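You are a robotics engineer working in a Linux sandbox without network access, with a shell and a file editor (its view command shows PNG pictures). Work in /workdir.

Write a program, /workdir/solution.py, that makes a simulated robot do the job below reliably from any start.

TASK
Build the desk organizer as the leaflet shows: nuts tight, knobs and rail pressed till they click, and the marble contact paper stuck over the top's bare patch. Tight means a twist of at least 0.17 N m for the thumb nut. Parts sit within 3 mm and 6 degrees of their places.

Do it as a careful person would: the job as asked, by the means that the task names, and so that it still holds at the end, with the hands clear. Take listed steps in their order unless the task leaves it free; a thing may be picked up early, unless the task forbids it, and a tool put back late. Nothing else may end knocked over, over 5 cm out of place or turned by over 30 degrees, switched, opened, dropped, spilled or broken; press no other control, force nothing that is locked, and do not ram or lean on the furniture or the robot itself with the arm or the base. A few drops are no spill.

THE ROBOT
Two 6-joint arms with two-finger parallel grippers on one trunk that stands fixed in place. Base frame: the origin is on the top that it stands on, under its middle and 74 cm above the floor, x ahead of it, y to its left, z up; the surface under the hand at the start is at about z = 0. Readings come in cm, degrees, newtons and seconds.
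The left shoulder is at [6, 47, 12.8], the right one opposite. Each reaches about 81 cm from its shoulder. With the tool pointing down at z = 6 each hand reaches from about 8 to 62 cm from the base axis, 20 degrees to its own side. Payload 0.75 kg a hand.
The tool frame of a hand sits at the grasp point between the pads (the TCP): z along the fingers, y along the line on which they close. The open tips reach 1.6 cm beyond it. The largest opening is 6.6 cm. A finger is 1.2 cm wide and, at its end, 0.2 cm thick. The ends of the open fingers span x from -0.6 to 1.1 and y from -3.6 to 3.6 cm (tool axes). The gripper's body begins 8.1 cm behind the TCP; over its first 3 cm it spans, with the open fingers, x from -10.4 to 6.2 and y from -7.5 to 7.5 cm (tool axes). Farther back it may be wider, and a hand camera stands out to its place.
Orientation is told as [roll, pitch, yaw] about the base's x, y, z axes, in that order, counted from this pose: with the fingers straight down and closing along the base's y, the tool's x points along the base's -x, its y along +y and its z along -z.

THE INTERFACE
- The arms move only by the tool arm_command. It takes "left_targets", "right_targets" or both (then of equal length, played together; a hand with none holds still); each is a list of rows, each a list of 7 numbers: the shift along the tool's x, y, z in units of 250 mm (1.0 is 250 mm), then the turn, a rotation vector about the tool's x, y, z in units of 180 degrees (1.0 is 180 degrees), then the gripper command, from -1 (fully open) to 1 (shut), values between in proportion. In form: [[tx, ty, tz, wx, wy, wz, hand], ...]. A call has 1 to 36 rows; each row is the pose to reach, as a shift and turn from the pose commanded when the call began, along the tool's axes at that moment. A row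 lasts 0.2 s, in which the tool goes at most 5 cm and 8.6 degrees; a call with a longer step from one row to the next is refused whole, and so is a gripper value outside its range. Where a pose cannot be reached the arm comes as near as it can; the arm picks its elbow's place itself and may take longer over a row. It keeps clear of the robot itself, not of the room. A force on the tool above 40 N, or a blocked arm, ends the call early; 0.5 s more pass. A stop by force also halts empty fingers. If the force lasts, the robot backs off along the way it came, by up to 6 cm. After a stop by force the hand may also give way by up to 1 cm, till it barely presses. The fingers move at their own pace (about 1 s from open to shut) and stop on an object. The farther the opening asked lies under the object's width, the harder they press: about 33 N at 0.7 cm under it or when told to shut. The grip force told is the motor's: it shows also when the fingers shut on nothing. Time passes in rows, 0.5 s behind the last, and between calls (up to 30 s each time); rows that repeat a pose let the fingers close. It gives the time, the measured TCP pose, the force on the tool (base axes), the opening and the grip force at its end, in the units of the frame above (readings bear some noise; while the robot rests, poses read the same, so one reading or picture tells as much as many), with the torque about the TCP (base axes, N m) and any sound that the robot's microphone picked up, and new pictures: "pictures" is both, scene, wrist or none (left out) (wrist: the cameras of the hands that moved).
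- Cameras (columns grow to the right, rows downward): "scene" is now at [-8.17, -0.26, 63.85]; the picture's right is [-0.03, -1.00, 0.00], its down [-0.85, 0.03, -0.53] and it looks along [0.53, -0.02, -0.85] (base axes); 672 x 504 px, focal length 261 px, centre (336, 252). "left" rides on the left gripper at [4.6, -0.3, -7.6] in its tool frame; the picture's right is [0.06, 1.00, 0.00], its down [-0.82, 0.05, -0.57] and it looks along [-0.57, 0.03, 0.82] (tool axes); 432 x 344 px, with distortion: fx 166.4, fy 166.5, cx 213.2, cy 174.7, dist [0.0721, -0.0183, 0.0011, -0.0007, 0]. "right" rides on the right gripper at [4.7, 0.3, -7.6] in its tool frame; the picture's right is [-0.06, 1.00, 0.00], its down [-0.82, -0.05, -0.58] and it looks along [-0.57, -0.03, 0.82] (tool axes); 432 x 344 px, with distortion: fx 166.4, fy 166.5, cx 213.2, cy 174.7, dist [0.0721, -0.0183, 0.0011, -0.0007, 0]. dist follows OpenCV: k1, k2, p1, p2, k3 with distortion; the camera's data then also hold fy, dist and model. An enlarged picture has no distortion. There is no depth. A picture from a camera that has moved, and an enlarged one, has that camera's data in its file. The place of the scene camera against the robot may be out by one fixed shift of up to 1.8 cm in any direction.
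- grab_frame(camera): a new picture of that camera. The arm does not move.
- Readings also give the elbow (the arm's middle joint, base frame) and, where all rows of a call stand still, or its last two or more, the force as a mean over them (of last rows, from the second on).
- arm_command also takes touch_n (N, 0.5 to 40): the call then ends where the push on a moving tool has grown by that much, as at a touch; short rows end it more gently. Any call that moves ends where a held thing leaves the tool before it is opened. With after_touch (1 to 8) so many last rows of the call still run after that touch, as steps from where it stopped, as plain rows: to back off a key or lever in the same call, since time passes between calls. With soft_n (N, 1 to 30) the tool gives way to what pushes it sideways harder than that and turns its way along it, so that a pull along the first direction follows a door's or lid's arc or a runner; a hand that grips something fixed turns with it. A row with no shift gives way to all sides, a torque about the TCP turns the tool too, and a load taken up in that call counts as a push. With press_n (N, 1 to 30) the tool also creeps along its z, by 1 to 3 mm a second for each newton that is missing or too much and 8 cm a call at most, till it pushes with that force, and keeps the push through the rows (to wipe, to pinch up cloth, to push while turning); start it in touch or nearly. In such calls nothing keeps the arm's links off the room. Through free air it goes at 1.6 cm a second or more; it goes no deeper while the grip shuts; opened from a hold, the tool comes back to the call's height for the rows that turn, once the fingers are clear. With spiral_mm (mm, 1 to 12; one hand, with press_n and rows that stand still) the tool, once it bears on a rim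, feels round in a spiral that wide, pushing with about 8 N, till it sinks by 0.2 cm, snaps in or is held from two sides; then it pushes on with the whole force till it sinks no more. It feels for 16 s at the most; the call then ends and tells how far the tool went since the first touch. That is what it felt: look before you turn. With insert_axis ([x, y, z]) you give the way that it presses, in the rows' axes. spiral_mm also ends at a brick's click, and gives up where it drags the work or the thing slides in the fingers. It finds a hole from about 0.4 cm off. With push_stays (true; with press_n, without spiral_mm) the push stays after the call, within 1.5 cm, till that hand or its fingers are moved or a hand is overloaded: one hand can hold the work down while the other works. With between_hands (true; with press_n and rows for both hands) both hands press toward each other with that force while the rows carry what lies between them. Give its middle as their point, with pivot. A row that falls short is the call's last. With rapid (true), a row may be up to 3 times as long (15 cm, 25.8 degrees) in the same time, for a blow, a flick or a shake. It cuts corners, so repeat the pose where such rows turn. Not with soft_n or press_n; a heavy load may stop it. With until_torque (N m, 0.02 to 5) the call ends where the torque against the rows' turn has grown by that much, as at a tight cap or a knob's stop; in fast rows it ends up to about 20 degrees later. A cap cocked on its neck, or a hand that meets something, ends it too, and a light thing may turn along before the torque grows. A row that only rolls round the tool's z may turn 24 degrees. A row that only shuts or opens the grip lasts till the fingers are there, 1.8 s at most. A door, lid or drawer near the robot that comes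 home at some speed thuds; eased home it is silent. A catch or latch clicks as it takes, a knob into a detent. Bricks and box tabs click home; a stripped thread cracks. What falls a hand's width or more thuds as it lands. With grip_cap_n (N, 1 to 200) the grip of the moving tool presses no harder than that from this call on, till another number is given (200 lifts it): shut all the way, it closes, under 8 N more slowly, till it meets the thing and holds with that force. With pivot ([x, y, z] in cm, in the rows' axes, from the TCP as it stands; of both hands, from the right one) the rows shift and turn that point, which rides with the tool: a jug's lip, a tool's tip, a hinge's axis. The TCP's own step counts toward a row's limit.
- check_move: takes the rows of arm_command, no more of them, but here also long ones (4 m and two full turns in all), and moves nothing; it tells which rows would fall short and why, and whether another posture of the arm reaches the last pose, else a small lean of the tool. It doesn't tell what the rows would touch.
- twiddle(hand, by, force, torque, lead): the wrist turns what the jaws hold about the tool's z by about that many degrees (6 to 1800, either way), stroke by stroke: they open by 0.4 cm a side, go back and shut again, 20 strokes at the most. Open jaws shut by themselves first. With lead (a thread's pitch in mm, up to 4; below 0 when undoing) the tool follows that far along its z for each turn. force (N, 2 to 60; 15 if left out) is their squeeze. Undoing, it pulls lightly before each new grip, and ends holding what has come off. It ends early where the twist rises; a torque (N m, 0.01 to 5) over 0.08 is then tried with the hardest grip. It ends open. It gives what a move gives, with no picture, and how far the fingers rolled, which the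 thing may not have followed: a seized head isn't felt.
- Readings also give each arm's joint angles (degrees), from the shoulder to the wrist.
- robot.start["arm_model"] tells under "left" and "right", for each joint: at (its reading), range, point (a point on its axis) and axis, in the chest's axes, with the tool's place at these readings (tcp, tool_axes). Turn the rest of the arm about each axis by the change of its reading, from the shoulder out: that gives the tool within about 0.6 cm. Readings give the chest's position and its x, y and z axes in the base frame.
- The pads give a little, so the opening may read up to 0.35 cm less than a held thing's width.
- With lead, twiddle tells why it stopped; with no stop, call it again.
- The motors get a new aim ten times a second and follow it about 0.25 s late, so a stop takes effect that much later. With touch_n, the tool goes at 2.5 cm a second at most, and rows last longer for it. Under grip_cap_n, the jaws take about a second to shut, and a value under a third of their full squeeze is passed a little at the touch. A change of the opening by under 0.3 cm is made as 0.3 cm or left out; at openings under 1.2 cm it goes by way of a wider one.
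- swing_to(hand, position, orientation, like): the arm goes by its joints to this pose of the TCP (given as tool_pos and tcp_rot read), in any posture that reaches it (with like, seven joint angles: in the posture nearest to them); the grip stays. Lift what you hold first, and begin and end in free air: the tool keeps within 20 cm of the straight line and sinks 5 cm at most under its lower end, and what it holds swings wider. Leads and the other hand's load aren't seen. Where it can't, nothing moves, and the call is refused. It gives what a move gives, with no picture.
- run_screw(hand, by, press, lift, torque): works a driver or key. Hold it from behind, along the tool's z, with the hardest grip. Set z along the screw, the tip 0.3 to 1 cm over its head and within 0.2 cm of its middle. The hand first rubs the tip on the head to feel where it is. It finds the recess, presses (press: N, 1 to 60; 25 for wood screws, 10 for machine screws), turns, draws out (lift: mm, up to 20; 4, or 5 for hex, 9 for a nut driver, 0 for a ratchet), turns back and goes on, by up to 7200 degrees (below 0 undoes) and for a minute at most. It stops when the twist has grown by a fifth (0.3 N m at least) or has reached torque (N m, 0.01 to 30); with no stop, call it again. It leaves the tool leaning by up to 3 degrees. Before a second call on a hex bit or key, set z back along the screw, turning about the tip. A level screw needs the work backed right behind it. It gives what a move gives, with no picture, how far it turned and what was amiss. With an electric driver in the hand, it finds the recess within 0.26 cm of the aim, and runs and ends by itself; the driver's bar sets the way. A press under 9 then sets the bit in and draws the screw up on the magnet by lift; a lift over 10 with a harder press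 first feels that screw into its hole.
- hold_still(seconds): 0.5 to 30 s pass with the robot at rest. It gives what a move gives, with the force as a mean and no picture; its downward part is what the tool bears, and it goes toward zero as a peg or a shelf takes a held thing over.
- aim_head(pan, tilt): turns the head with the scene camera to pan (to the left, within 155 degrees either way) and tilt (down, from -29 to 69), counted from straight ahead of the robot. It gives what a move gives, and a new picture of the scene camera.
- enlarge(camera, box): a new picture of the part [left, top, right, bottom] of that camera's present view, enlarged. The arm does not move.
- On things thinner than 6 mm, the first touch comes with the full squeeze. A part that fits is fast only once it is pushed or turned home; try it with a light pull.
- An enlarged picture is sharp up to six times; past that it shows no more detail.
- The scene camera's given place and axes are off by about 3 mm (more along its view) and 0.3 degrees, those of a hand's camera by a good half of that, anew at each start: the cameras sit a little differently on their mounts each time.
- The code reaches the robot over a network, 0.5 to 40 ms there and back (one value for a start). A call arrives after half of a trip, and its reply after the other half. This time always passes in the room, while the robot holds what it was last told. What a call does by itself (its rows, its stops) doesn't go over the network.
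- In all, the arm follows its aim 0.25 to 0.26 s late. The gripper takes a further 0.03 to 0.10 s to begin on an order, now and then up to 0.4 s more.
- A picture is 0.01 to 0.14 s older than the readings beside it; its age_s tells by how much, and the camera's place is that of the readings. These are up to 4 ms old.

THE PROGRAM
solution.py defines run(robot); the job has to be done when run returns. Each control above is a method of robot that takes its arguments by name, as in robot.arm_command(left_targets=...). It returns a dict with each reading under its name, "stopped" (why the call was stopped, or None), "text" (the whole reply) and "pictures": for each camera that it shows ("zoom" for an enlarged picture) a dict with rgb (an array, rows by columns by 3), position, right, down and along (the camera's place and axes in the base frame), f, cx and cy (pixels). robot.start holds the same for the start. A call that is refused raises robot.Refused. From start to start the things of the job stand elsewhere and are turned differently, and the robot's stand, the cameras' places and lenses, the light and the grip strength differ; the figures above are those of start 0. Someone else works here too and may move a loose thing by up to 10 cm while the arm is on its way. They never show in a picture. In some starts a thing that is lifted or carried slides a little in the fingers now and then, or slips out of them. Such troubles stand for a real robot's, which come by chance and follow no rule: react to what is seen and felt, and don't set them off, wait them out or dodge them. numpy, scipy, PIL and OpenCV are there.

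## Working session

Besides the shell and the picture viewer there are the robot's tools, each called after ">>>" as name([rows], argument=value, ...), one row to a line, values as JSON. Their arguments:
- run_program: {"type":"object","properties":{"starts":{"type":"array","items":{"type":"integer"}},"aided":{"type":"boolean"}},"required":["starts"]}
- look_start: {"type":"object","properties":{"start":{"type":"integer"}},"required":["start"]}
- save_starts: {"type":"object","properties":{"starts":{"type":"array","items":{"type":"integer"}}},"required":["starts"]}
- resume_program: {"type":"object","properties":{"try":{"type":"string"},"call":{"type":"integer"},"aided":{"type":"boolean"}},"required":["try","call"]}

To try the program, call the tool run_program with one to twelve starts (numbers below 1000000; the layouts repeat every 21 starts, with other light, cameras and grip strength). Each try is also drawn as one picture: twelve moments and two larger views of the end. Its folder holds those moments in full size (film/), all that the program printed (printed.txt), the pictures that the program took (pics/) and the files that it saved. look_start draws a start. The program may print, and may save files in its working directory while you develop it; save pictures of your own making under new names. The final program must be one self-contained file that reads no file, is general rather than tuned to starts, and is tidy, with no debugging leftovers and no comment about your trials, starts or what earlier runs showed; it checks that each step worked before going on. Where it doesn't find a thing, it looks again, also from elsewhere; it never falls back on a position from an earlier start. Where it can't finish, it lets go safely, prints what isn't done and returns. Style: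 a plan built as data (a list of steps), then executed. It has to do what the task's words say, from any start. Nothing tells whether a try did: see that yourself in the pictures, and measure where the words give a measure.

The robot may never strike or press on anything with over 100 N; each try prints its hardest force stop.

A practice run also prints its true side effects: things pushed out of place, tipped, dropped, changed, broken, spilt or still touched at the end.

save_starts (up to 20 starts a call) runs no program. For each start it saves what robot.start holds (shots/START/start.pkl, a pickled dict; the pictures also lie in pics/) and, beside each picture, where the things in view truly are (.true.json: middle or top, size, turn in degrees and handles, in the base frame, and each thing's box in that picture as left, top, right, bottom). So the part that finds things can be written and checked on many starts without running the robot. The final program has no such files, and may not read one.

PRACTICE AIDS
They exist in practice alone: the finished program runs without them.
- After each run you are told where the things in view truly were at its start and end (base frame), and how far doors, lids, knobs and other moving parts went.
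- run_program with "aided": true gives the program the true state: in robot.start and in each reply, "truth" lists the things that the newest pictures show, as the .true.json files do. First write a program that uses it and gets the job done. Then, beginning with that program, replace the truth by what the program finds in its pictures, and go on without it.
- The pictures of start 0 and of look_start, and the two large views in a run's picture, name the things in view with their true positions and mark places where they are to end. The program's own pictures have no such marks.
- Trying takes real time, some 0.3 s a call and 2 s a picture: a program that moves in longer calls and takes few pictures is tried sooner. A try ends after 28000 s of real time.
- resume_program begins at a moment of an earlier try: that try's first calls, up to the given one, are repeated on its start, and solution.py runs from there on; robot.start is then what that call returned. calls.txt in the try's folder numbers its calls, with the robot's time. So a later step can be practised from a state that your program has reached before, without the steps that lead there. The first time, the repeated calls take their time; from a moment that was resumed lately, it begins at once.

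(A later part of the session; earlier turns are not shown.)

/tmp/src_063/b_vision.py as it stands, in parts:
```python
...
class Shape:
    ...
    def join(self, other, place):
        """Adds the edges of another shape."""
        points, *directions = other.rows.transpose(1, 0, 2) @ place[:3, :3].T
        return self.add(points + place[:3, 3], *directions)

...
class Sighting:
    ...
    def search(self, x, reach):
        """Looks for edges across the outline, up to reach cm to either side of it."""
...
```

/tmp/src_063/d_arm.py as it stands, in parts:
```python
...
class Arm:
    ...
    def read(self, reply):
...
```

>>> run_program(starts=[125,126,127,128,130,134,135,136,139,141,143,144])

```text
start 125: the program ran to its end; ended at 1725 s after 1237 calls; force stops 0; side effects: none; picture: runs/063_start125/film.png
truly, at the start (base frame, cm): organizer base middle [25.9, -2.4, 4.2], turned -87.0 degrees; short upright middle [23.3, 37.8, 3.6], turned -117.0 degrees; short upright middle [17.6, 26.6, 3.6], turned -117.0 degrees; short upright middle [24.5, 30.1, 3.6], turned -117.0 degrees; back panel middle [28.6, 28.0, 3.6], turned -117.0 degrees; top panel middle [32.7, 25.9, 6.6], turned -117.0 degrees; little drawer middle [55.2, -29.0, 4.9], turned 111.0 degrees; little drawer middle [10.3, -15.5, 4.9], turned 68.0 degrees; tall cup middle [2.5, -8.7, 4.5], turned 173.0 degrees; short cup middle [14.5, -6.7, 2.3], turned 102.0 degrees; marble contact paper middle [33.7, -31.3, 6.0], turned -84.0 degrees; thumb nut middle [16.9, -28.4, 1.1], turned 97.0 degrees; thumb nut middle [46.2, -10.6, 1.1], turned -101.0 degrees; drawer knob middle [36.5, 11.7, 1.3], turned 69.0 degrees; drawer knob middle [46.9, 0.1, 1.3], turned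 89.0 degrees; brass rail middle [45.2, 13.8, 2.1], turned -81.0 degrees
truly, at the end (base frame, cm): organizer base middle [26.4, -3.1, 4.2], turned -89.0 degrees; short upright middle [26.1, -7.7, 3.8], turned -179.0 degrees; short upright middle [25.9, 0.3, 3.8], turned 1.0 degrees; back panel middle [31.3, 0.4, 3.8], turned -89.0 degrees; top panel middle [26.4, 0.3, 7.0], turned -88.0 degrees; little drawer middle [26.3, -3.8, 4.0], turned -88.0 degrees; little drawer middle [26.1, 4.2, 4.0], turned -88.0 degrees; tall cup middle [29.5, -15.4, 5.5], turned 54.0 degrees; short cup middle [23.8, -15.6, 3.3], turned -122.0 degrees; marble contact paper middle [25.4, 0.3, 7.4], turned -89.0 degrees; thumb nut middle [26.1, 10.5, 8.4], turned -46.0 degrees; thumb nut middle [26.6, -9.9, 8.4], turned -171.0 degrees; drawer knob middle [20.6, 4.1, 4.0], turned -88.0 degrees; drawer knob middle [20.8, -4.0, 4.0], turned -89.0 degrees; brass rail middle [31.0, 0.4, 8.8], turned -89.0 degrees; kraft bag middle [37.8, 57.5, 6.4]
saved end call 1237 t 1725.0
real 3580 cpu 309

start 126: the program ran to its end; ended at 1507 s after 1125 calls; force stops 0; side effects: none; picture: runs/063_start126/film.png
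truly, at the start (base frame, cm): organizer base middle [32.0, 0.7, 4.2], turned -87.0 degrees; short upright middle [27.4, 40.1, 3.6], turned -81.0 degrees; short upright middle [29.4, 27.7, 3.6], turned -81.0 degrees; short upright middle [32.9, 34.6, 3.6], turned -81.0 degrees; back panel middle [37.5, 35.4, 3.6], turned -81.0 degrees; top panel middle [42.0, 36.1, 6.6], turned -81.0 degrees; little drawer middle [48.3, -28.7, 4.9], turned 103.0 degrees; little drawer middle [32.0, -45.2, 4.9], turned -179.0 degrees; tall cup middle [16.0, -27.1, 4.5], turned -104.0 degrees; short cup middle [8.9, -7.8, 2.3], turned -84.0 degrees; marble contact paper middle [35.8, -26.8, 6.0], turned -98.0 degrees; thumb nut middle [22.2, -8.1, 1.1], turned 173.0 degrees; thumb nut middle [63.0, -26.9, 1.1], turned 103.0 degrees; drawer knob middle [19.3, 10.4, 1.3], turned 72.0 degrees; brass rail middle [49.3, -5.3, 2.1], turned 46.0 degrees; peeling block middle [37.6, -27.1, 3.0], turned -98.0 degrees
truly, at the end (base frame, cm): organizer base middle [28.4, 3.8, 4.2], turned -91.0 degrees; short upright middle [27.9, -0.8, 3.8], turned 179.0 degrees; short upright middle [28.1, 15.2, 3.8], turned 179.0 degrees; short upright middle [28.0, 7.2, 3.8], turned -1.0 degrees; back panel middle [33.3, 7.2, 3.8], turned -91.0 degrees; top panel middle [28.4, 7.3, 7.0], turned -91.0 degrees; little drawer middle [28.3, 11.3, 4.0], turned -91.0 degrees; little drawer middle [27.9, 3.1, 4.0], turned -91.0 degrees; tall cup middle [16.0, -27.1, 4.5], turned -104.0 degrees; short cup middle [8.9, -7.8, 2.3], turned -84.0 degrees; marble contact paper middle [27.5, 7.3, 7.4], turned -91.0 degrees; thumb nut middle [28.6, 17.4, 8.4], turned 18.0 degrees; thumb nut middle [28.3, -3.0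, 8.4], turned -107.0 degrees; drawer knob middle [53.0, 30.0, 1.3], turned 25.0 degrees; drawer knob middle [22.9, 11.4, 4.0], turned 89.0 degrees; brass rail middle [33.0, 7.2, 8.8], turned 89.0 degrees
set out the base FAILED the nut is not where it was call 88
press the right knob in FAILED the knob cannot be put out of the way call 1094
press the right knob in FAILED the knob cannot be put out of the way call 1099
press the right knob in FAILED the knob cannot be put out of the way call 1104
press the right knob in FAILED the knob cannot be put out of the way call 1109
press the right knob in FAILED the knob cannot be put out of the way call 1114
press the right knob in FAILED the knob cannot be put out of the way call 1119
press the right knob in FAILED the knob cannot be put out of the way call 1124
NOT DONE 19 press the right knob in
saved end call 1125 t 1479.0
real 3425 cpu 315

start 127: the program ran to its end; ended at 1579 s after 1179 calls; force stops 0; side effects: none; picture: runs/063_start127/film.png
truly, at the start (base frame, cm): organizer base middle [22.9, 2.7, 4.2], turned -12.0 degrees; short upright middle [24.3, 39.0, 3.6], turned -82.0 degrees; short upright middle [26.0, 26.5, 3.6], turned -82.0 degrees; short upright middle [29.7, 33.4, 3.6], turned -82.0 degrees; back panel middle [34.3, 34.0, 3.6], turned -82.0 degrees; top panel middle [38.8, 34.6, 6.6], turned -82.0 degrees; little drawer middle [57.3, -35.6, 4.9], turned -36.0 degrees; little drawer middle [49.2, -16.9, 4.9], turned 100.0 degrees; tall cup middle [13.6, -23.3, 4.5], turned 164.0 degrees; short cup middle [29.6, -42.4, 2.3], turned -7.0 degrees; marble contact paper middle [36.6, -23.1, 6.0], turned -96.0 degrees; thumb nut middle [20.5, -43.4, 1.1], turned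 21.0 degrees; thumb nut middle [38.6, -42.3, 1.1], turned 145.0 degrees; drawer knob middle [20.2, -16.5, 1.3], turned -84.0 degrees; drawer knob middle [25.0, 16.9, 1.3], turned -5.0 degrees; brass rail middle [50.3, 24.1, 2.1], turned 96.0 degrees
truly, at the end (base frame, cm): organizer base middle [28.6, 0.3, 4.2], turned -90.0 degrees; short upright middle [28.2, 11.7, 3.8], turned 180.0 degrees; short upright middle [28.1, -4.8, 3.8], turned 180.0 degrees; back panel middle [33.6, 3.6, 3.8], turned 90.0 degrees; top panel middle [28.6, 3.7, 7.0], turned -90.0 degrees; little drawer middle [28.5, -0.3, 4.0], turned -90.0 degrees; little drawer middle [28.5, 7.6, 4.0], turned -90.0 degrees; tall cup middle [31.4, -12.2, 5.5], turned 133.0 degrees; short cup middle [25.5, -12.2, 3.3], turned -158.0 degrees; marble contact paper middle [27.7, 3.8, 7.4], turned -91.0 degrees; thumb nut middle [28.5, -6.5, 8.4], turned 68.0 degrees; thumb nut middle [28.7, 13.9, 8.4], turned 149.0 degrees; drawer knob middle [23.0, -0.3, 4.0], turned -91.0 degrees; drawer knob middle [23.0, 7.6, 4.0], turned 90.0 degrees; brass rail middle [33.2, 3.7, 8.8], turned 90.0 degrees; kraft bag middle [42.8, 62.5, 6.4]
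saved end call 1179 t 1579.4
real 3446 cpu 254

start 128: the program ran to its end; ended at 1510 s after 1051 calls; force stops 0; side effects: none; picture: runs/063_start128/film.png
truly, at the start (base frame, cm): organizer base middle [26.8, 2.0, 4.2], turned -90.0 degrees; short upright middle [17.8, 37.4, 3.6], turned -83.0 degrees; short upright middle [19.5, 24.9, 3.6], turned -83.0 degrees; short upright middle [23.2, 31.7, 3.6], turned -83.0 degrees; back panel middle [27.8, 32.3, 3.6], turned -83.0 degrees; top panel middle [32.3, 32.9, 6.6], turned -83.0 degrees; little drawer middle [46.3, -18.2, 4.9], turned -75.0 degrees; little drawer middle [20.2, -20.9, 4.9], turned -77.0 degrees; tall cup middle [31.9, -50.3, 4.5], turned -60.0 degrees; short cup middle [10.3, -0.2, 2.3], turned 20.0 degrees; marble contact paper middle [33.9, -26.2, 6.0], turned -89.0 degrees; thumb nut middle [16.4, 1.0, 1.1], turned -42.0 degrees; thumb nut middle [21.2, -31.1, 1.1], turned 140.0 degrees; drawer knob middle [48.4, 10.5, 1.3], turned -152.0 degrees; drawer knob middle [48.9, -29.3, 1.3], turned -32.0 degrees; brass rail middle [41.7, 12.2, 0.4], turned 131.0 degrees
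truly, at the end (base frame, cm): organizer base middle [27.0, 1.5, 4.2], turned -90.0 degrees; short upright middle [26.5, -3.1, 3.8], turned 180.0 degrees; short upright middle [26.5, 12.8, 3.8], turned -180.0 degrees; short upright middle [26.5, 4.8, 3.8], turned 0.0 degrees; back panel middle [31.7, 4.9, 3.8], turned 90.0 degrees; top panel middle [27.0, 4.9, 7.0], turned -90.0 degrees; little drawer middle [46.3, -18.2, 4.9], turned -75.0 degrees; little drawer middle [20.2, -20.9, 4.9], turned -77.0 degrees; tall cup middle [31.9, -50.3, 4.5], turned -60.0 degrees; short cup middle [10.3, -0.2, 2.3], turned 20.0 degrees; marble contact paper middle [26.1, 4.9, 7.4], turned -91.0 degrees; thumb nut middle [27.0, 15.1, 8.4], turned 170.0 degrees; thumb nut middle [27.0, -5.3, 8.4], turned 125.0 degrees; drawer knob middle [48.4, 10.5, 1.3], turned -152.0 degrees; drawer knob middle [48.9, -29.3, 1.3], turned -32.0 degrees; brass rail middle [35.2, 4.9, 0.4], turned 88.0 degrees
press the rail in FAILED the rail is not to be seen in its place call 846
press the rail in FAILED no rail is in sight and within reach call 852
press the rail in FAILED no rail is in sight and within reach call 887
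press the rail in FAILED no rail is in sight and within reach call 934
press the rail in FAILED no rail is in sight and within reach call 970
press the rail in FAILED no rail is in sight and within reach call 1016
press the rail in FAILED no rail is in sight and within reach call 1050
NOT DONE 15 press the rail in
saved end call 1051 t 1506.8
real 3173 cpu 484

start 130: the program ran to its end; ended at 1720 s after 1283 calls; force stops 0; side effects: none; picture: runs/063_start130/film.png
truly, at the start (base frame, cm): organizer base middle [32.2, -10.8, 4.2], turned -90.0 degrees; short upright middle [14.6, 26.1, 3.6], turned -66.0 degrees; short upright middle [19.8, 14.6, 3.6], turned -66.0 degrees; short upright middle [21.4, 22.2, 3.6], turned -66.0 degrees; back panel middle [25.6, 24.1, 3.6], turned -66.0 degrees; top panel middle [29.8, 26.0, 6.6], turned -66.0 degrees; little drawer middle [47.6, -34.3, 4.9], turned 77.0 degrees; little drawer middle [48.7, -46.7, 4.9], turned -143.0 degrees; tall cup middle [36.0, -54.0, 4.5], turned 13.0 degrees; short cup middle [20.4, 0.2, 2.3], turned 36.0 degrees; marble contact paper middle [35.6, -37.2, 6.0], turned -92.0 degrees; thumb nut middle [25.6, -42.4, 1.1], turned -57.0 degrees; thumb nut middle [18.3, -11.1, 1.1], turned 89.0 degrees; drawer knob middle [50.9, 10.5, 1.3], turned -81.0 degrees; brass rail middle [54.1, -5.2, 2.1], turned -84.0 degrees; peeling block middle [37.4, -37.2, 3.0], turned -92.0 degrees
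truly, at the end (base frame, cm): organizer base middle [30.2, -7.2, 4.2], turned -76.0 degrees; short upright middle [27.2, 3.9, 3.8], turned -166.0 degrees; short upright middle [29.0, -4.0, 3.8], turned 14.0 degrees; short upright middle [30.9, -11.7, 3.8], turned -166.0 degrees; back panel middle [34.3, -2.7, 3.8], turned 104.0 degrees; top panel middle [29.5, -3.8, 7.0], turned -76.0 degrees; little drawer middle [30.3, -7.9, 4.0], turned -76.0 degrees; little drawer middle [28.4, -0.1, 4.0], turned -77.0 degrees; tall cup middle [36.0, -18.6, 5.5], turned 71.0 degrees; short cup middle [30.4, -19.9, 3.3], turned -11.0 degrees; marble contact paper middle [28.5, -4.0, 7.4], turned -77.0 degrees; thumb nut middle [27.0, 6.1, 8.4], turned -39.0 degrees; thumb nut middle [31.8, -13.8, 8.4], turned 72.0 degrees; drawer knob middle [25.0, -9.2, 4.0], turned -76.0 degrees; drawer knob middle [23.0, -1.3, 4.0], turned 103.0 degrees; brass rail middle [33.9, -2.7, 8.8], turned -76.0 degrees
fit the back panel FAILED the back is not where it was call 269
fit the back panel FAILED the back sits 6 mm and 12 degrees off its place call 335
slide the left drawer in FAILED the drawer is the other way round call 955
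saved end call 1283 t 1719.8
real 3783 cpu 328

start 134: the program ran to its end; ended at 1571 s after 1185 calls; force stops 0; side effects: none; picture: runs/063_start134/film.png
truly, at the start (base frame, cm): organizer base middle [33.1, 0.4, 4.2], turned -94.0 degrees; short upright middle [35.5, 42.3, 3.6], turned -114.0 degrees; short upright middle [30.4, 30.8, 3.6], turned -114.0 degrees; short upright middle [37.2, 34.7, 3.6], turned -114.0 degrees; back panel middle [41.4, 32.8, 3.6], turned -114.0 degrees; top panel middle [45.6, 30.9, 6.6], turned -114.0 degrees; little drawer middle [45.2, -14.8, 4.9], turned 96.0 degrees; little drawer middle [59.3, -37.5, 4.9], turned -40.0 degrees; tall cup middle [60.7, -24.4, 4.5], turned -94.0 degrees; short cup middle [28.1, -41.6, 2.3], turned -17.0 degrees; marble contact paper middle [30.9, -28.5, 6.0], turned -62.0 degrees; thumb nut middle [16.7, 1.3, 1.1], turned 66.0 degrees; thumb nut middle [39.4, -41.7, 1.1], turned 127.0 degrees; drawer knob middle [21.7, 22.0, 1.3], turned 115.0 degrees; drawer knob middle [22.2, -3.4, 1.3], turned 79.0 degrees; brass rail middle [51.2, -2.2, 2.1], turned -115.0 degrees
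truly, at the end (base frame, cm): organizer base middle [32.9, 0.0, 4.2], turned -94.0 degrees; short upright middle [33.3, 11.4, 3.8], turned -4.0 degrees; short upright middle [32.8, 3.4, 3.8], turned -4.0 degrees; short upright middle [32.2, -4.5, 3.8], turned 176.0 degrees; back panel middle [38.2, 3.1, 3.8], turned 86.0 degrees; top panel middle [33.2, 3.4, 7.0], turned -94.0 degrees; little drawer middle [33.2, 7.3, 4.0], turned -93.0 degrees; little drawer middle [32.8, -0.5, 4.0], turned -94.0 degrees; tall cup middle [35.0, -12.6, 5.5], turned 158.0 degrees; short cup middle [29.1, -12.3, 3.3], turned 9.0 degrees; marble contact paper middle [32.2, 3.5, 7.4], turned -94.0 degrees; thumb nut middle [33.8, 13.6, 8.4], turned 1.0 degrees; thumb nut middle [32.5, -6.8, 8.4], turned 169.0 degrees; drawer knob middle [27.3, -0.2, 4.0], turned -94.0 degrees; drawer knob middle [27.8, 7.7, 4.0], turned 87.0 degrees; brass rail middle [37.8, 3.1, 8.8], turned -94.0 degrees
saved end call 1185 t 1571.3
real 3000 cpu 226

start 135: the program ran to its end; ended at 1528 s after 1144 calls; force stops 0; side effects: none; picture: runs/063_start135/film.png
truly, at the start (base frame, cm): organizer base middle [25.0, 3.5, 4.2], turned -106.0 degrees; short upright middle [34.3, 42.2, 3.6], turned -91.0 degrees; short upright middle [34.1, 29.6, 3.6], turned -91.0 degrees; short upright middle [38.8, 35.9, 3.6], turned -91.0 degrees; back panel middle [43.4, 35.8, 3.6], turned -91.0 degrees; top panel middle [48.0, 35.7, 6.6], turned -91.0 degrees; little drawer middle [59.3, -30.2, 4.9], turned -61.0 degrees; little drawer middle [40.4, -44.5, 4.9], turned -179.0 degrees; tall cup middle [31.5, -45.2, 4.5], turned -122.0 degrees; short cup middle [31.9, -26.4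, 2.3], turned 83.0 degrees; marble contact paper middle [43.6, -25.8, 6.0], turned -87.0 degrees; thumb nut middle [21.7, -22.7, 1.1], turned 73.0 degrees; thumb nut middle [15.9, -24.6, 1.1], turned 141.0 degrees; drawer knob middle [52.2, -3.1, 1.3], turned 137.0 degrees; drawer knob middle [54.1, 23.5, 1.3], turned 43.0 degrees; brass rail middle [45.7, 17.1, 2.1], turned 176.0 degrees
truly, at the end (base frame, cm): organizer base middle [25.2, 3.1, 4.2], turned -105.0 degrees; short upright middle [23.5, -1.3, 3.8], turned 165.0 degrees; short upright middle [27.7, 14.2, 3.8], turned -15.0 degrees; short upright middle [25.6, 6.5, 3.8], turned -15.0 degrees; back panel middle [30.9, 5.1, 3.8], turned 75.0 degrees; top panel middle [26.0, 6.4, 7.0], turned -105.0 degrees; little drawer middle [26.9, 10.2, 4.0], turned -105.0 degrees; little drawer middle [24.9, 2.6, 4.0], turned -104.0 degrees; tall cup middle [24.7, -9.7, 5.5], turned -63.0 degrees; short cup middle [19.2, -8.2, 3.3], turned -96.0 degrees; marble contact paper middle [25.2, 6.6, 7.4], turned -105.0 degrees; thumb nut middle [28.6, 16.2, 8.4], turned 28.0 degrees; thumb nut middle [23.4, -3.5, 8.4], turned 141.0 degrees; drawer knob middle [19.6, 4.0, 4.0], turned 76.0 degrees; drawer knob middle [21.7, 11.7, 4.0], turned -105.0 degrees; brass rail middle [30.5, 5.2, 8.8], turned 75.0 degrees
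saved end call 1144 t 1528.5
real 3282 cpu 223

start 136: the program ran to its end; ended at 1571 s after 1161 calls; force stops 0; side effects: none; picture: runs/063_start136/film.png
truly, at the start (base frame, cm): organizer base middle [29.7, 0.9, 4.2], turned -89.0 degrees; short upright middle [26.9, 42.9, 3.6], turned -110.0 degrees; short upright middle [22.6, 31.1, 3.6], turned -110.0 degrees; short upright middle [29.1, 35.4, 3.6], turned -110.0 degrees; back panel middle [33.4, 33.8, 3.6], turned -110.0 degrees; top panel middle [37.7, 32.2, 6.6], turned -110.0 degrees; little drawer middle [52.0, -19.2, 4.9], turned -82.0 degrees; little drawer middle [62.8, -34.0, 4.9], turned -1.0 degrees; tall cup middle [19.5, -23.5, 4.5], turned -145.0 degrees; short cup middle [14.5, 4.0, 2.3], turned 60.0 degrees; marble contact paper middle [38.5, -26.0, 6.0], turned -86.0 degrees; thumb nut middle [32.3, -28.8, 1.1], turned 39.0 degrees; thumb nut middle [50.7, -47.8, 1.1], turned 111.0 degrees; drawer knob middle [40.6, -7.0, 1.3], turned 60.0 degrees; drawer knob middle [44.9, -9.1, 1.3], turned -16.0 degrees; brass rail middle [43.0, 12.6, 0.4], turned 64.0 degrees
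truly, at the end (base frame, cm): organizer base middle [30.0, 0.3, 4.2], turned -89.0 degrees; short upright middle [29.6, 3.7, 3.8], turned -179.0 degrees; short upright middle [29.5, 11.7, 3.8], turned -179.0 degrees; short upright middle [29.7, -4.3, 3.8], turned -179.0 degrees; back panel middle [35.0, 3.8, 3.8], turned 91.0 degrees; top panel middle [30.0, 3.7, 7.0], turned -89.0 degrees; little drawer middle [29.8, 7.6, 4.0], turned -90.0 degrees; little drawer middle [29.9, -0.3, 4.0], turned -90.0 degrees; tall cup middle [33.0, -12.2, 5.5], turned -160.0 degrees; short cup middle [27.3, -12.3, 3.3], turned 0.0 degrees; marble contact paper middle [29.0, 3.8, 7.4], turned -89.0 degrees; thumb nut middle [30.1, -6.5, 8.4], turned 100.0 degrees; thumb nut middle [29.9, 13.9, 8.4], turned 131.0 degrees; drawer knob middle [24.4, -0.3, 4.0], turned 90.0 degrees; drawer knob middle [24.3, 7.5, 4.0], turned 90.0 degrees; brass rail middle [34.6, 3.8, 8.8], turned 91.0 degrees
saved end call 1161 t 1570.5
real 3448 cpu 288

start 139: the program ran to its end; ended at 1639 s after 1199 calls; force stops 0; side effects: none; picture: runs/063_start139/film.png
truly, at the start (base frame, cm): organizer base middle [28.0, 1.7, 4.2], turned -90.0 degrees; short upright middle [32.2, 39.8, 3.6], turned -98.0 degrees; short upright middle [30.5, 27.3, 3.6], turned -98.0 degrees; short upright middle [35.9, 32.9, 3.6], turned -98.0 degrees; back panel middle [40.5, 32.3, 3.6], turned -98.0 degrees; top panel middle [45.0, 31.7, 6.6], turned -98.0 degrees; little drawer middle [37.7, -43.3, 4.9], turned 107.0 degrees; little drawer middle [57.5, -21.7, 4.9], turned -156.0 degrees; tall cup middle [18.9, -28.2, 4.5], turned -131.0 degrees; short cup middle [23.2,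 -45.0, 2.3], turned 3.0 degrees; marble contact paper middle [39.3, -28.7, 6.0], turned -81.0 degrees; thumb nut middle [27.4, -17.7, 1.1], turned -162.0 degrees; thumb nut middle [21.1, -35.9, 1.1], turned 21.0 degrees; drawer knob middle [44.6, -9.1, 1.3], turned -157.0 degrees; drawer knob middle [43.2, -13.7, 1.3], turned 177.0 degrees; brass rail middle [46.8, 0.6, 2.1], turned -115.0 degrees
truly, at the end (base frame, cm): organizer base middle [28.4, 1.6, 4.2], turned -92.0 degrees; short upright middle [27.8, -3.0, 3.8], turned 178.0 degrees; short upright middle [28.3, 13.0, 3.8], turned 178.0 degrees; short upright middle [28.1, 5.0, 3.8], turned -2.0 degrees; top panel middle [28.5, 5.0, 7.0], turned -92.0 degrees; little drawer middle [28.5, 9.0, 4.0], turned -92.0 degrees; little drawer middle [28.2, 0.9, 4.0], turned -92.0 degrees; tall cup middle [30.8, -11.0, 5.5], turned -132.0 degrees; short cup middle [25.1, -10.9, 3.3], turned -145.0 degrees; marble contact paper middle [27.7, 5.0, 7.4], turned -92.0 degrees; thumb nut middle [28.8, 15.2, 8.4], turned 170.0 degrees; thumb nut middle [28.1, -5.2, 8.4], turned 16.0 degrees; drawer knob middle [23.0, 9.2, 4.0], turned 88.0 degrees; drawer knob middle [22.8, 1.1, 4.0], turned -92.0 degrees; brass rail middle [33.1, 4.9, 8.8], turned -92.0 degrees; kraft bag middle [42.8, 62.5, 6.4]
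check the right upright FAILED the upright sits 13 mm and 2 degrees off its place call 283
check the right upright FAILED the upright is not where it was call 302
saved end call 1199 t 1639.3
real 3208 cpu 252

start 141: the program ran to its end; ended at 2117 s after 1553 calls; force stops 0; side effects: none; picture: runs/063_start141/film.png
truly, at the start (base frame, cm): organizer base middle [26.4, -4.1, 4.2], turned -90.0 degrees; short upright middle [20.8, 31.7, 3.6], turned -81.0 degrees; short upright middle [22.8, 19.3, 3.6], turned -81.0 degrees; short upright middle [26.4, 26.2, 3.6], turned -81.0 degrees; back panel middle [30.9, 26.9, 3.6], turned -81.0 degrees; top panel middle [35.4, 27.7, 6.6], turned -81.0 degrees; little drawer middle [9.7, -22.8, 4.9], turned -147.0 degrees; little drawer middle [35.6, -50.3, 4.9], turned -129.0 degrees; tall cup middle [20.5, -32.0, 4.5], turned -31.0 degrees; short cup middle [25.8, -24.5, 2.3], turned -174.0 degrees; marble contact paper middle [38.1, -29.4, 6.0], turned -98.0 degrees; thumb nut middle [24.7, -51.1, 1.1], turned 3.0 degrees; thumb nut middle [11.4, -0.6, 1.1], turned -110.0 degrees; drawer knob middle [49.0, -10.5, 1.3], turned 103.0 degrees; drawer knob middle [35.5, 0.7, 1.3], turned -132.0 degrees; brass rail middle [42.2, 9.8, 2.1], turned 164.0 degrees
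truly, at the end (base frame, cm): organizer base middle [29.4, -3.6, 4.2], turned -89.0 degrees; short upright middle [29.0, -0.1, 3.8], turned 0.0 degrees; short upright middle [28.9, 7.8, 3.8], turned -180.0 degrees; short upright middle [29.0, -8.2, 3.8], turned -179.0 degrees; back panel middle [34.5, -0.2, 3.8], turned -89.0 degrees; top panel middle [29.4, -0.1, 7.0], turned -90.0 degrees; little drawer middle [29.2, 3.8, 4.0], turned -90.0 degrees; little drawer middle [29.3, -4.0, 4.0], turned -89.0 degrees; tall cup middle [32.4, -16.1, 5.5], turned -32.0 degrees; short cup middle [26.5, -16.2, 3.3], turned -174.0 degrees; marble contact paper middle [28.5, -0.1, 7.4], turned -90.0 degrees; thumb nut middle [29.5, -10.4, 8.4], turned 78.0 degrees; thumb nut middle [29.3, 10.0, 8.4], turned 135.0 degrees; drawer knob middle [23.8, 3.7, 4.0], turned 91.0 degrees; drawer knob middle [23.8, -4.1, 4.0], turned 91.0 degrees; brass rail middle [34.0, -0.1, 8.8], turned -90.0 degrees
press the right knob in FAILED the knob did not click call 1369
straighten the back panel FAILED the back panel leans outwards call 1458
straighten the back panel FAILED the back panel leans outwards call 1485
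NOT DONE 20 straighten the back panel
saved end call 1553 t 2116.5
real 4549 cpu 332

start 143: the program ran to its end; ended at 1353 s after 1040 calls; force stops 0; side effects: none; picture: runs/063_start143/film.png
truly, at the start (base frame, cm): organizer base middle [21.0, 0.2, 4.2], turned 102.0 degrees; short upright middle [23.0, 39.9, 3.6], turned -90.0 degrees; short upright middle [23.1, 27.3, 3.6], turned -90.0 degrees; short upright middle [27.7, 33.6, 3.6], turned -90.0 degrees; back panel middle [32.3, 33.6, 3.6], turned -90.0 degrees; top panel middle [36.9, 33.7, 6.6], turned -90.0 degrees; little drawer middle [52.7, -31.9, 4.9], turned -79.0 degrees; little drawer middle [20.9, -43.4, 4.9], turned -60.0 degrees; tall cup middle [6.4, -22.6, 4.5], turned 43.0 degrees; short cup middle [27.0, -29.7, 2.3], turned -140.0 degrees; marble contact paper middle [40.5, -28.0, 6.0], turned -108.0 degrees; thumb nut middle [34.8, -49.4, 1.1], turned -122.0 degrees; thumb nut middle [45.8, -13.5, 1.1], turned 52.0 degrees; drawer knob middle [41.3, -14.3, 1.3], turned 90.0 degrees; drawer knob middle [46.7, 15.3, 1.3], turned 41.0 degrees; brass rail middle [40.5, 0.0, 2.1], turned 92.0 degrees
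truly, at the end (base frame, cm): organizer base middle [26.7, 4.7, 4.2], turned -90.0 degrees; short upright middle [26.2, 16.1, 3.8], turned 0.0 degrees; short upright middle [26.3, 8.1, 3.8], turned 0.0 degrees; short upright middle [26.3, 0.1, 3.8], turned -180.0 degrees; back panel middle [31.4, 8.2, 3.8], turned -90.0 degrees; top panel middle [26.7, 8.2, 7.0], turned -90.0 degrees; little drawer middle [52.7, -31.9, 4.9], turned -79.0 degrees; little drawer middle [20.9, -43.4, 4.9], turned -60.0 degrees; tall cup middle [6.4, -22.6, 4.5], turned 43.0 degrees; short cup middle [27.0, -29.7, 2.3], turned -140.0 degrees; marble contact paper middle [25.7, 8.2, 7.4], turned -90.0 degrees; thumb nut middle [26.8, -2.1, 8.4], turned -44.0 degrees; thumb nut middle [26.6, 18.3, 8.4], turned 38.0 degrees; drawer knob middle [41.3, -14.3, 1.3], turned 90.0 degrees; drawer knob middle [46.7, 15.3, 1.3], turned 41.0 degrees; brass rail middle [31.3, 8.3, 7.8], turned -90.0 degrees
lay the top on FAILED something is in the way of the left arm call 310
start the left nut FAILED the nut is not where it was call 390
press the rail in FAILED the rail did not find its way in call 865
press the rail in FAILED the rail did not click call 940
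press the rail in FAILED the rail is not where it was call 956
press the rail in FAILED no rail is in sight and within reach call 963
press the rail in FAILED the rail is not where it was call 985
press the rail in FAILED the rail is not where it was call 1011
press the rail in FAILED the rail is not where it was call 1037
NOT DONE 15 press the rail in
saved end call 1040 t 1353.0
real 2906 cpu 299

start 144: the program ran to its end; ended at 1678 s after 1221 calls; force stops 1, the hardest at 48 N; side effects: none; picture: runs/063_start144/film.png
truly, at the start (base frame, cm): organizer base middle [22.6, 6.2, 4.2], turned -129.0 degrees; short upright middle [25.9, 42.3, 3.6], turned -92.0 degrees; short upright middle [25.5, 29.7, 3.6], turned -92.0 degrees; short upright middle [30.3, 35.8, 3.6], turned -92.0 degrees; back panel middle [34.9, 35.7, 3.6], turned -92.0 degrees; top panel middle [39.5, 35.6, 6.6], turned -92.0 degrees; little drawer middle [25.3, -31.1, 4.9], turned 100.0 degrees; little drawer middle [54.3, -37.3, 4.9], turned -28.0 degrees; tall cup middle [60.1, -26.8, 4.5], turned -174.0 degrees; short cup middle [32.5, -42.1, 2.3], turned 102.0 degrees; marble contact paper middle [35.3, -27.5, 6.0], turned -103.0 degrees; thumb nut middle [16.1, -16.1, 1.1], turned -44.0 degrees; thumb nut middle [16.6, -31.4, 1.1], turned -158.0 degrees; drawer knob middle [48.9, 28.4, 1.3], turned -61.0 degrees; drawer knob middle [17.2, -21.9, 1.3], turned 133.0 degrees; brass rail middle [49.0, -20.3, 2.1], turned 131.0 degrees
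truly, at the end (base frame, cm): organizer base middle [30.0, 3.0, 4.2], turned -91.0 degrees; short upright middle [29.5, -1.5, 3.8], turned 179.0 degrees; short upright middle [29.7, 14.4, 3.8], turned 179.0 degrees; short upright middle [29.6, 6.4, 3.8], turned -1.0 degrees; back panel middle [35.0, 6.4, 3.8], turned 89.0 degrees; top panel middle [30.0, 6.5, 7.0], turned -91.0 degrees; little drawer middle [29.8, 2.4, 4.0], turned -90.0 degrees; little drawer middle [29.9, 10.3, 4.0], turned -91.0 degrees; tall cup middle [32.7, -9.6, 5.5], turned 82.0 degrees; short cup middle [26.9, -9.5, 3.3], turned 132.0 degrees; marble contact paper middle [29.0, 6.4, 7.4], turned -91.0 degrees; thumb nut middle [30.1, 16.6, 8.4], turned -60.0 degrees; thumb nut middle [29.9, -3.8, 8.4], turned -128.0 degrees; drawer knob middle [24.4, 2.5, 4.0], turned -90.0 degrees; drawer knob middle [24.4, 10.4, 4.0], turned 89.0 degrees; brass rail middle [34.6, 6.4, 8.8], turned -91.0 degrees
start the left nut FAILED the left arm was stopped: stopped in row 4 (left hand): the held thing left the tool; the commanded pose is no call 369
stick the paper over the patch FAILED the right arm was stopped: stopped in row 5 (right hand): the force on the tool passed its limit at 48 N (the  call 734
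press the right knob in FAILED the knob is not where it was call 1053
saved end call 1221 t 1677.6
real 3684 cpu 283
```

```bash
cd /workdir; sed -n '/^def fit_rail/,/^def fit_drawer/p' src/h_steps.py; sh notes.sh 15 15 063_start128 | grep -v "keeper\|raise\|tried" | cut -c1-170 | head -40;  sh notes.sh 15 15 063_start143 | grep -v "keeper\|raise\|tried" | cut -c1-170 | head -90
```

```text
def fit_rail(desk, kind, seat):
    job = Fitting(desk, kind, desk.seated("top", TOP_SEAT), inv(TOP_SEAT) @ seat)
    job.hover(PEG + 0.2, angle=0.25)
    for wiggle in (0.6, 1.2, 1.8):
        job.feel_in(PEG, 0.22, wiggle)
        job.look(0.5)
        note('  pegs', [job.offset(x * EX).round(2) for x in (-7, 7)])
        if max(job.offset(x * EX)[2] for x in (-7, 7)) < PEG - 0.12:
            job.part.fast = press(job.arm, PAD, -EZ, (6, 10))
            return job.let_go(shift(z=0.1))
        job.arm.move(lifted(job.arm.tool, 1.3), speed=3, rest=1)
        job.aim(PEG + 0.2, angle=0.25)
    raise Trouble("the rail's pegs do not find their holes")


def click_rail(desk, kind, seat):
    """The bar would slip in the fingers before the pegs click, so the shut tips press on its middle, crosswise."""
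    rail = desk.seated(kind, seat)
    if rail.fast:
        return
    stop = reach_for(desk, rail, [hold for hold in touches([0, 0, 4.1], -EZ, (0, 12, 24)) if abs(hold.tool[1, 0]) > 0.97])
    arm, arm.heard = stop.arm, ""
    desk.measure([desk.look(rail.corners(), eye, 3) for eye in (arm, None)], {desk.base: 0.5, rail: 0.2})
    T = rail.pose @ stop.hold.tool
    arm.move(lifted(T, 0.5), speed=5)
    arm.settle(lifted(T, 0.3), TIP, tolerance(EZ, 0.07, 0.15, 1.5))
    arm.nudge(TIP, [-0.6 * EZ], tolerance(EZ, 0.03, 0.1, 2.0))
    rail.fast = press(arm, TIP, -EZ, (7, 12, 16, 20, 23, 26, 29))
    arm.back_off(3)
    if not rail.fast:
        rail.seat = None
        raise Trouble("the rail did not click")
    desk.put(rail, desk.base.pose @ seat)


def fit_drawer(desk, kind, seat):
== 063_start128
#### 15 press the rail in call 750 t 979.8 real 2143 cpu 195
leg rail True left 5.52 .0 [40.53 28.54 91.21 4.9 58.27 -13.15] [59.54 7.57 96.32 -7.85 28.5 -51.] [41.98 27.1 64.97 47.01 82.51 5.91] [57.99 28.58 76.2 21.6 49.51 -37.46
 gripped rail .46 [-.13 .57 -.17 -.43 -.52 -.31]
 gripped rail .46 [-.08 .06 -.01 .12 -.26 -.08]
 seen [.27 .23 1.91 .8 -.88 -.47]
 lined [.02 -.1 -.04 -.3 -.09 .1]
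 seen [.01 -.09 .89 .73 . .18]
 lined [.1 .06 -.17 .4 .23 -.09]
 feel [.09 .07 .58]
 feel [-.17 . .62]
 feel [.05 -.07 .58]
 feel [.06 .25 .52]
 seen [.65 -.14 .47 -.67 -.67 -.63]
 pegs [array([.65, -.07, .39]), array([.65, -.22, .56])]
 press 6 [30.87 4.97 11.71] [-.1, -1.2, 7.2] 
 press 10 [31.07 4.96 11.63] [.3, -.6, 10.4] 
 sits rail [.13 -.01 .66] .03
 inspect(desk, step, 8.0)
d_arm.Trouble: the rail is not to be seen in its place
 job = Fitting(desk, kind, desk.seated("top", TOP_SEAT), inv(TOP_SEAT) @ seat)
 self.part, self.stop = fetch(desk, kind, site)
d_arm.Trouble: no rail is in sight and within reach
 job = Fitting(desk, kind, desk.seated("top", TOP_SEAT), inv(TOP_SEAT) @ seat)
 self.part, self.stop = fetch(desk, kind, site)
d_arm.Trouble: no rail is in sight and within reach
gone {'rail'}
 job = Fitting(desk, kind, desk.seated("top", TOP_SEAT), inv(TOP_SEAT) @ seat)
 self.part, self.stop = fetch(desk, kind, site)
d_arm.Trouble: no rail is in sight and within reach
 job = Fitting(desk, kind, desk.seated("top", TOP_SEAT), inv(TOP_SEAT) @ seat)
 self.part, self.stop = fetch(desk, kind, site)
d_arm.Trouble: no rail is in sight and within reach
gone {'rail'}
 job = Fitting(desk, kind, desk.seated("top", TOP_SEAT), inv(TOP_SEAT) @ seat)
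 self.part, self.stop = fetch(desk, kind, site)
d_arm.Trouble: no rail is in sight and within reach
 job = Fitting(desk, kind, desk.seated("top", TOP_SEAT), inv(TOP_SEAT) @ seat)
 self.part, self.stop = fetch(desk, kind, site)
d_arm.Trouble: no rail is in sight and within reach
== 063_start143
#### 15 press the rail in call 828 t 1086.9 real 2329 cpu 205
leg rail True right .79 .44 [38.6 30.22 87.5 10.85 92.56 15.32] [59.09 34.61 66.13 20.31 56.24 139.83] []
 gripped rail .44 [-.01 .15 .07 .03 -.38 -.51]
 seen [-.15 -.01 1.85 .14 -.28 -.]
 lined [.03 .05 -.04 -.22 .59 .01]
 seen [.06 .06 .85 .18 .56 -.01]
 lined [-.1 .11 -.19 .16 1.16 .17]
 feel [-.13 .1 .72]
 feel [-.07 -.31 .63]
 feel [.37 .27 .64]
 feel [-.08 -.3 .57]
 job.feel_in(PEG, .22, wiggle)
d_arm.Missed: the rail did not find its way in
 seen [-.68 .29 2.03 .81 1.81 .24]
 lined [-.01 .05 -.18 .24 .15 .23]
 seen [-.04 .09 .64 .86 1.01 .24]
 lined [.03 -.02 .02 -.32 -.26 -.03]
 feel [.16 -.06 .58]
 feel [-.03 .02 .57]
 feel [.17 -.18 .49]
 feel [-.18 .14 .45]
 seen [-.48 .2 .52 .67 .68 -.16]
 pegs [array([-.48, .21, .6]), array([-.48, .18, .43])]
 seen [-.75 .31 1.64 1.86 4.48 -.48]
 lined [-.02 .01 -.01 .15 .06 -.15]
 seen [-.14 .09 .81 .9 .57 -.44]
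 lined [-.02 .04 -.02 .32 -.31 .15]
 feel [.13 -.14 .75]
 feel [-.02 -.02 .47]
 feel [-.02 -.02 .47]
 feel [-.02 -.02 .47]
 seen [-.46 -.04 .42 1.01 1.19 -.26]
 pegs [array([-.46, -.01, .57]), array([-.46, -.07, .28])]
 press 6 [31.41 8.13 11.09] [-2.9, -5.1, 1.5] 
 press 10 [32.09 7.72 10.33] [3.3, 3.6, 7.7] 
 sits rail [.22 -.14 1.17] .77
reach rail left .06 [57.3 23.27 77.48 -1.64 78.86 60.18] []
 press 7 [31.88 8.76 11.31] [.1, -.9, 2.6] 
 press 12 [31.68 9.17 10.14] [.9, .0, 2.6] 
 press 16 [31.53 9.47 9.03] [-1.4, 1.5, 6.3] 
 press 20 [31.53 9.47 9.] [-.1, -1.3, 21.6] 
 press 23 [31.53 9.47 9.] [-.6, .3, 24.1] 
 press 26 [31.53 9.47 8.99] [3.4, -4.7, 28.3] 
 press 29 [31.52 9.47 8.99] [3.1, -6.0, 32.8] 
d_arm.Trouble: the rail did not click
leg rail True left .03 .0 [57.52 23.79 79.12 -1.64 76.44 -29.88] [57.86 23.78 78.98 -1.57 76.77 -29.32] []
 pick(desk, part, take)
 confirm(desk, part, arm)
d_arm.Trouble: the rail is not where it was
 job = Fitting(desk, kind, desk.seated("top", TOP_SEAT), inv(TOP_SEAT) @ seat)
 self.part, self.stop = fetch(desk, kind, site)
d_arm.Trouble: no rail is in sight and within reach
leg rail True left 5.84 .0 [45.65 32.38 84.49 1.95 66.02 136.56] [43.87 27.46 66.88 42.17 72.24 44.24] [57.84 6.88 94.46 12.2 36.06 73.44] [59.44 35.67 63.65 19.77 57.51 
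 pick(desk, part, take)
 confirm(desk, part, arm)
d_arm.Trouble: the rail is not where it was
gone {'rail'}
leg rail True left 6.72 .0 [52.71 47.03 57.46 2.12 77.9 -35.64] [45.9 15. 89.72 47.55 52.3 125.37] [68.64 8.66 95.91 -52.57 43.38 -56.75] [59.44 35.68 63.62 19.75 57.54 -
 pick(desk, part, take)
 confirm(desk, part, arm)
d_arm.Trouble: the rail is not where it was
gone {'rail'}
leg rail True left 6.7 .0 [52.33 45.87 59.65 2.12 76.9 143.92] [51.24 16.17 84.26 44.03 71.96 -24.48] [68.87 .72 102.48 -18.39 36.04 -63.77] [59.44 35.69 63.59 19.74 57.5
 pick(desk, part, take)
 confirm(desk, part, arm)
d_arm.Trouble: the rail is not where it was
```

```bash
cd /workdir; grep -n "^PEG\|PEG =\|PEG," src/c_parts.py | head -3; cat > /tmp/rl.py <<'EOF'
import glob,re
for r in sorted(glob.glob('/workdir/runs/06[0-3]_*')):
    s=open(r+'/notes.txt').read()
    m=re.search(r'#### \d+ press the rail in.*?(?=####|\Z)',s,re.S)
    if not m: continue
    out=[]
    for l in m.group(0).splitlines():
        w=l.split()
        if not w: continue
        n=[float(x) for x in re.findall(r'-?\d*\.\d*(?:e-?\d+)?',l) if re.search(r'\d',x)]
        if w[0]=='feel': out.append(f'f{n[2]:.2f}'.replace('0.','.'))
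        if w[0]=='seen': last=n
        if w[0]=='lined' and not (out and out[-1].startswith('L')): out.append('L')
        if w[0]=='pegs': out.append(f'<x{n[0]:.2f} y{n[1]:.2f},{n[4]:.2f} z{n[2]:.2f},{n[5]:.2f}>'.replace('0.','.'))
        if w[0]=='press': out.append(f'p{w[1]}'+('!' if 'snap' in l else ''))
        if 'Trouble' in w[0] or 'Missed' in w[0]: out.append('X')
    print(r[-12:],' '.join(out)[:260])
EOF
python3 /tmp/rl.py; grep -n '"rail"' src/f_plan.py src/c_parts.py | cut -c1-220
```

```text
51:PEG = 0.7
107:    shank = lathe(Shape(0.12), [(0.05, PEG, 0.29), (PEG, 0.9, 0.65)]).rod([0, 0, 1.1], [0, 0, 1.7], 0.4)
115:        lathe(shape, [(0.05, PEG, 0.29), (PEG, 0.9, 0.55)], x)
061_start100 L f.54 f.32 f.32 f.32 <x-.17 y.08,.11 z.15,.48> p6 p10 p7 p12 p16 p20 p23!
061_start102 L f.61 f.62 f.31 f.31 <x.00 y-.10,-.04 z.50,.22> p6 p10 p7 p12 p16 p20 p23!
/061_start84 L f.49 f.28 f.28 f.28 <x.08 y-.08,-.05 z.25,.30> p6 p10 p7 p12 p16 p20 p23!
/061_start85 L f.64 f.08 f.08 f.08 <x.03 y.04,-.02 z.03,.12> p6 p10 p7 p12 p16 p20 p23 p26!
/061_start86 L f.60 f.62 f.59 f.38 <x-.13 y-.10,-.02 z.25,.57> p6 p10 p7 p12 p16 p20 p23 p26!
/061_start90 L f.67 f.64 f.59 f.06 <x-.07 y-.07,-.13 z.09,.06> p6 p10 p7 p12 p16 p20 p23 p26!
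/061_start92 L f.59 f.11 f.11 f.11 <x.11 y-.11,-.06 z.13,.31> p6 p10 p7 p12 p16 p20 p23 p26!
/061_start93 X X L f.63 f.18 f.18 f.18 <x.07 y.04,.02 z.17,.21> p6 p10 p7 p12 p16 p20 p23!
/061_start95 L f.65 f.67 f.13 f.13 <x.13 y.11,.03 z.13,.15> p6 p10 p7 p12 p16 p20 p23!
/061_start99 L f.59 f.05 f.05 f.05 <x.06 y-.00,-.01 z.07,.06> p6 p10 p7 p12 p16 p20 p23 p26!
062_start106 L f.64 f.31 f.31 f.31 <x.01 y.04,.02 z.34,.25> p6 p10 p7 p12 p16 p20 p23 p26 p29!
062_start108 L f.28 f.28 f.28 f.28 <x-.08 y-.01,-.02 z.30,.21> p6 p10 p7 p12 p16 p20!
062_start109 L f.69 f.35 f.35 f.35 <x.05 y-.03,-.06 z.41,.23> p6 p10 p7 p12 p16 p20 p23!
062_start110 L f.72 f.21 f.21 f.21 <x.05 y.02,-.00 z.17,.29> p6 p10 p7 p12 p16 p20!
062_start111 L f.67 f.59 f.55 f.56 X L f.62 f.62 f.59 f.27 <x-.16 y-.08,-.08 z.19,.52> p6 p10 p7 p12 p16 p20 p23!
062_start112 L f.56 f.52 f.08 f.08 <x.01 y-.00,-.01 z.19,.09> p6 p10 p7 p12 p16 p20 p23 p26 p29!
062_start116 L f.60 f.59 f.52 f-.03 <x-.00 y.00,-.02 z.03,.06> p6 p10 p7 p12 p16 p20 p23 p26!
062_start117 L f.61 f.49 f.21 f.21 <x.04 y-.05,-.02 z.32,.14> p6 p10 p7 p12 p16 p20!
062_start119 L f.64 f.39 f.39 f.39 <x.11 y-.12,-.11 z.37,.42> p6 p10 p7 p12 p16 p20 p23 p26!
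062_start121 L f.76 f.36 f.36 f.36 <x-.11 y.13,.19 z.40,.38> p6 p10 p7 p12 p16 p20!
062_start124 L f.58 f.56 f.02 f.02 <x.08 y-.01,-.01 z.04,.11> p6 p10 p7 p12 p16 p20 p23!
063_start125 L f.75 f.32 f.32 f.32 <x.03 y.09,.01 z.25,.40> p6 p10 p7 p12 p16 p20 p23 p26!
063_start126 L f.83 f.76 f.48 f.13 <x-.08 y.05,.05 z.11,.08> p6 p10 p7 p12 p16 p20!
063_start127 L f.09 f.09 f.09 f.09 <x.06 y-.08,-.02 z.10,.08> p6 p10 p7 p12 p16 p20 p23!
063_start128 L f.58 f.62 f.58 f.52 <x.65 y-.07,-.22 z.39,.56> p6 p10 X X X X X X X
063_start130 L f.51 f.23 f.23 f.23 <x.02 y-.03,-.04 z.19,.11> p6 p10 p7 p12 p16 p20 p23!
063_start134 L f.83 f.63 f.26 f.26 <x.08 y-.07,-.05 z.30,.35> p6 p10 p7 p12 p16 p20 p23 p26!
063_start135 L f.62 f.60 f.57 f.03 <x.20 y.10,.06 z.05,.16> p6 p10 p7 p12 p16 p20 p23!
063_start136 L f.63 f.62 f.10 f.10 <x.16 y-.15,-.06 z.04,.15> p6 p10 p7 p12 p16 p20 p23 p26!
063_start139 L f.46 f.46 f.46 f.46 <x-.03 y-.22,-.10 z.57,.39> p6 p10 p7 p12 p16 p20 p23 p26!
063_start141 L f.80 f.48 f.15 f.15 <x.04 y-.02,-.02 z.23,.09> p6 p10 p7 p12 p16 p20 p23 p26!
063_start143 L f.72 f.63 f.64 f.57 X L f.58 f.57 f.49 f.45 <x-.48 y.21,.18 z.60,.43> L f.75 f.47 f.47 f.47 <x-.46 y-.01,-.07 z.57,.28> p6 p10 p7 p12 p16 p20 p23 p26 p29 X X X X X X
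063_start144 L f.74 f.58 f.13 f.13 <x-.23 y.11,.14 z.26,.05> p6 p10 p7 p12 p16 p20!
src/f_plan.py:56:    "rail": [h for x in (-4, 0, 4) for h in fan([x, 0, 3.8], -EZ, EY, 0.6, 1.6, LEANS, 0.2 * abs(x))],
src/f_plan.py:68:    "rail": [Hold(turn_about(3.8 * EZ, EX, roll) @ h.tool, h.width, h.opening, abs(roll) / 10) for roll in (0, -15, 15)
src/f_plan.py:79:ALIKE = {kind: spins(24 if kind in ROUND else 2 if kind in ("upright", "back", "rail") else 1) for kind in SHAPES}
src/f_plan.py:257:    best, passed = (cost, stops, True), part.kind in ("rail", "upright", "back")
src/c_parts.py:37:COLOURS = {"upright": green, "drawer": pink, "nut": yellow, "knob": yellow, "rail": yellow, "block": brown, "bag": brown,
src/c_parts.py:41:SMALL = (*ROUND, "rail", "drawer")
src/c_parts.py:149:    "rail": make_rail(),
src/c_parts.py:163:         ("stand", "paper", shift(0, -1.75, 6.0)), ("block", "rail", shift(0, 1.8, 1.8 - PEG)),
src/c_parts.py:181:STANCES = {"drawer": [shift(z=4.85), shift(z=2.35) @ turn(EX, 90)], "rail": [shift(0, 2, 0.62) @ turn(EX, 95), np.eye(4)],
```

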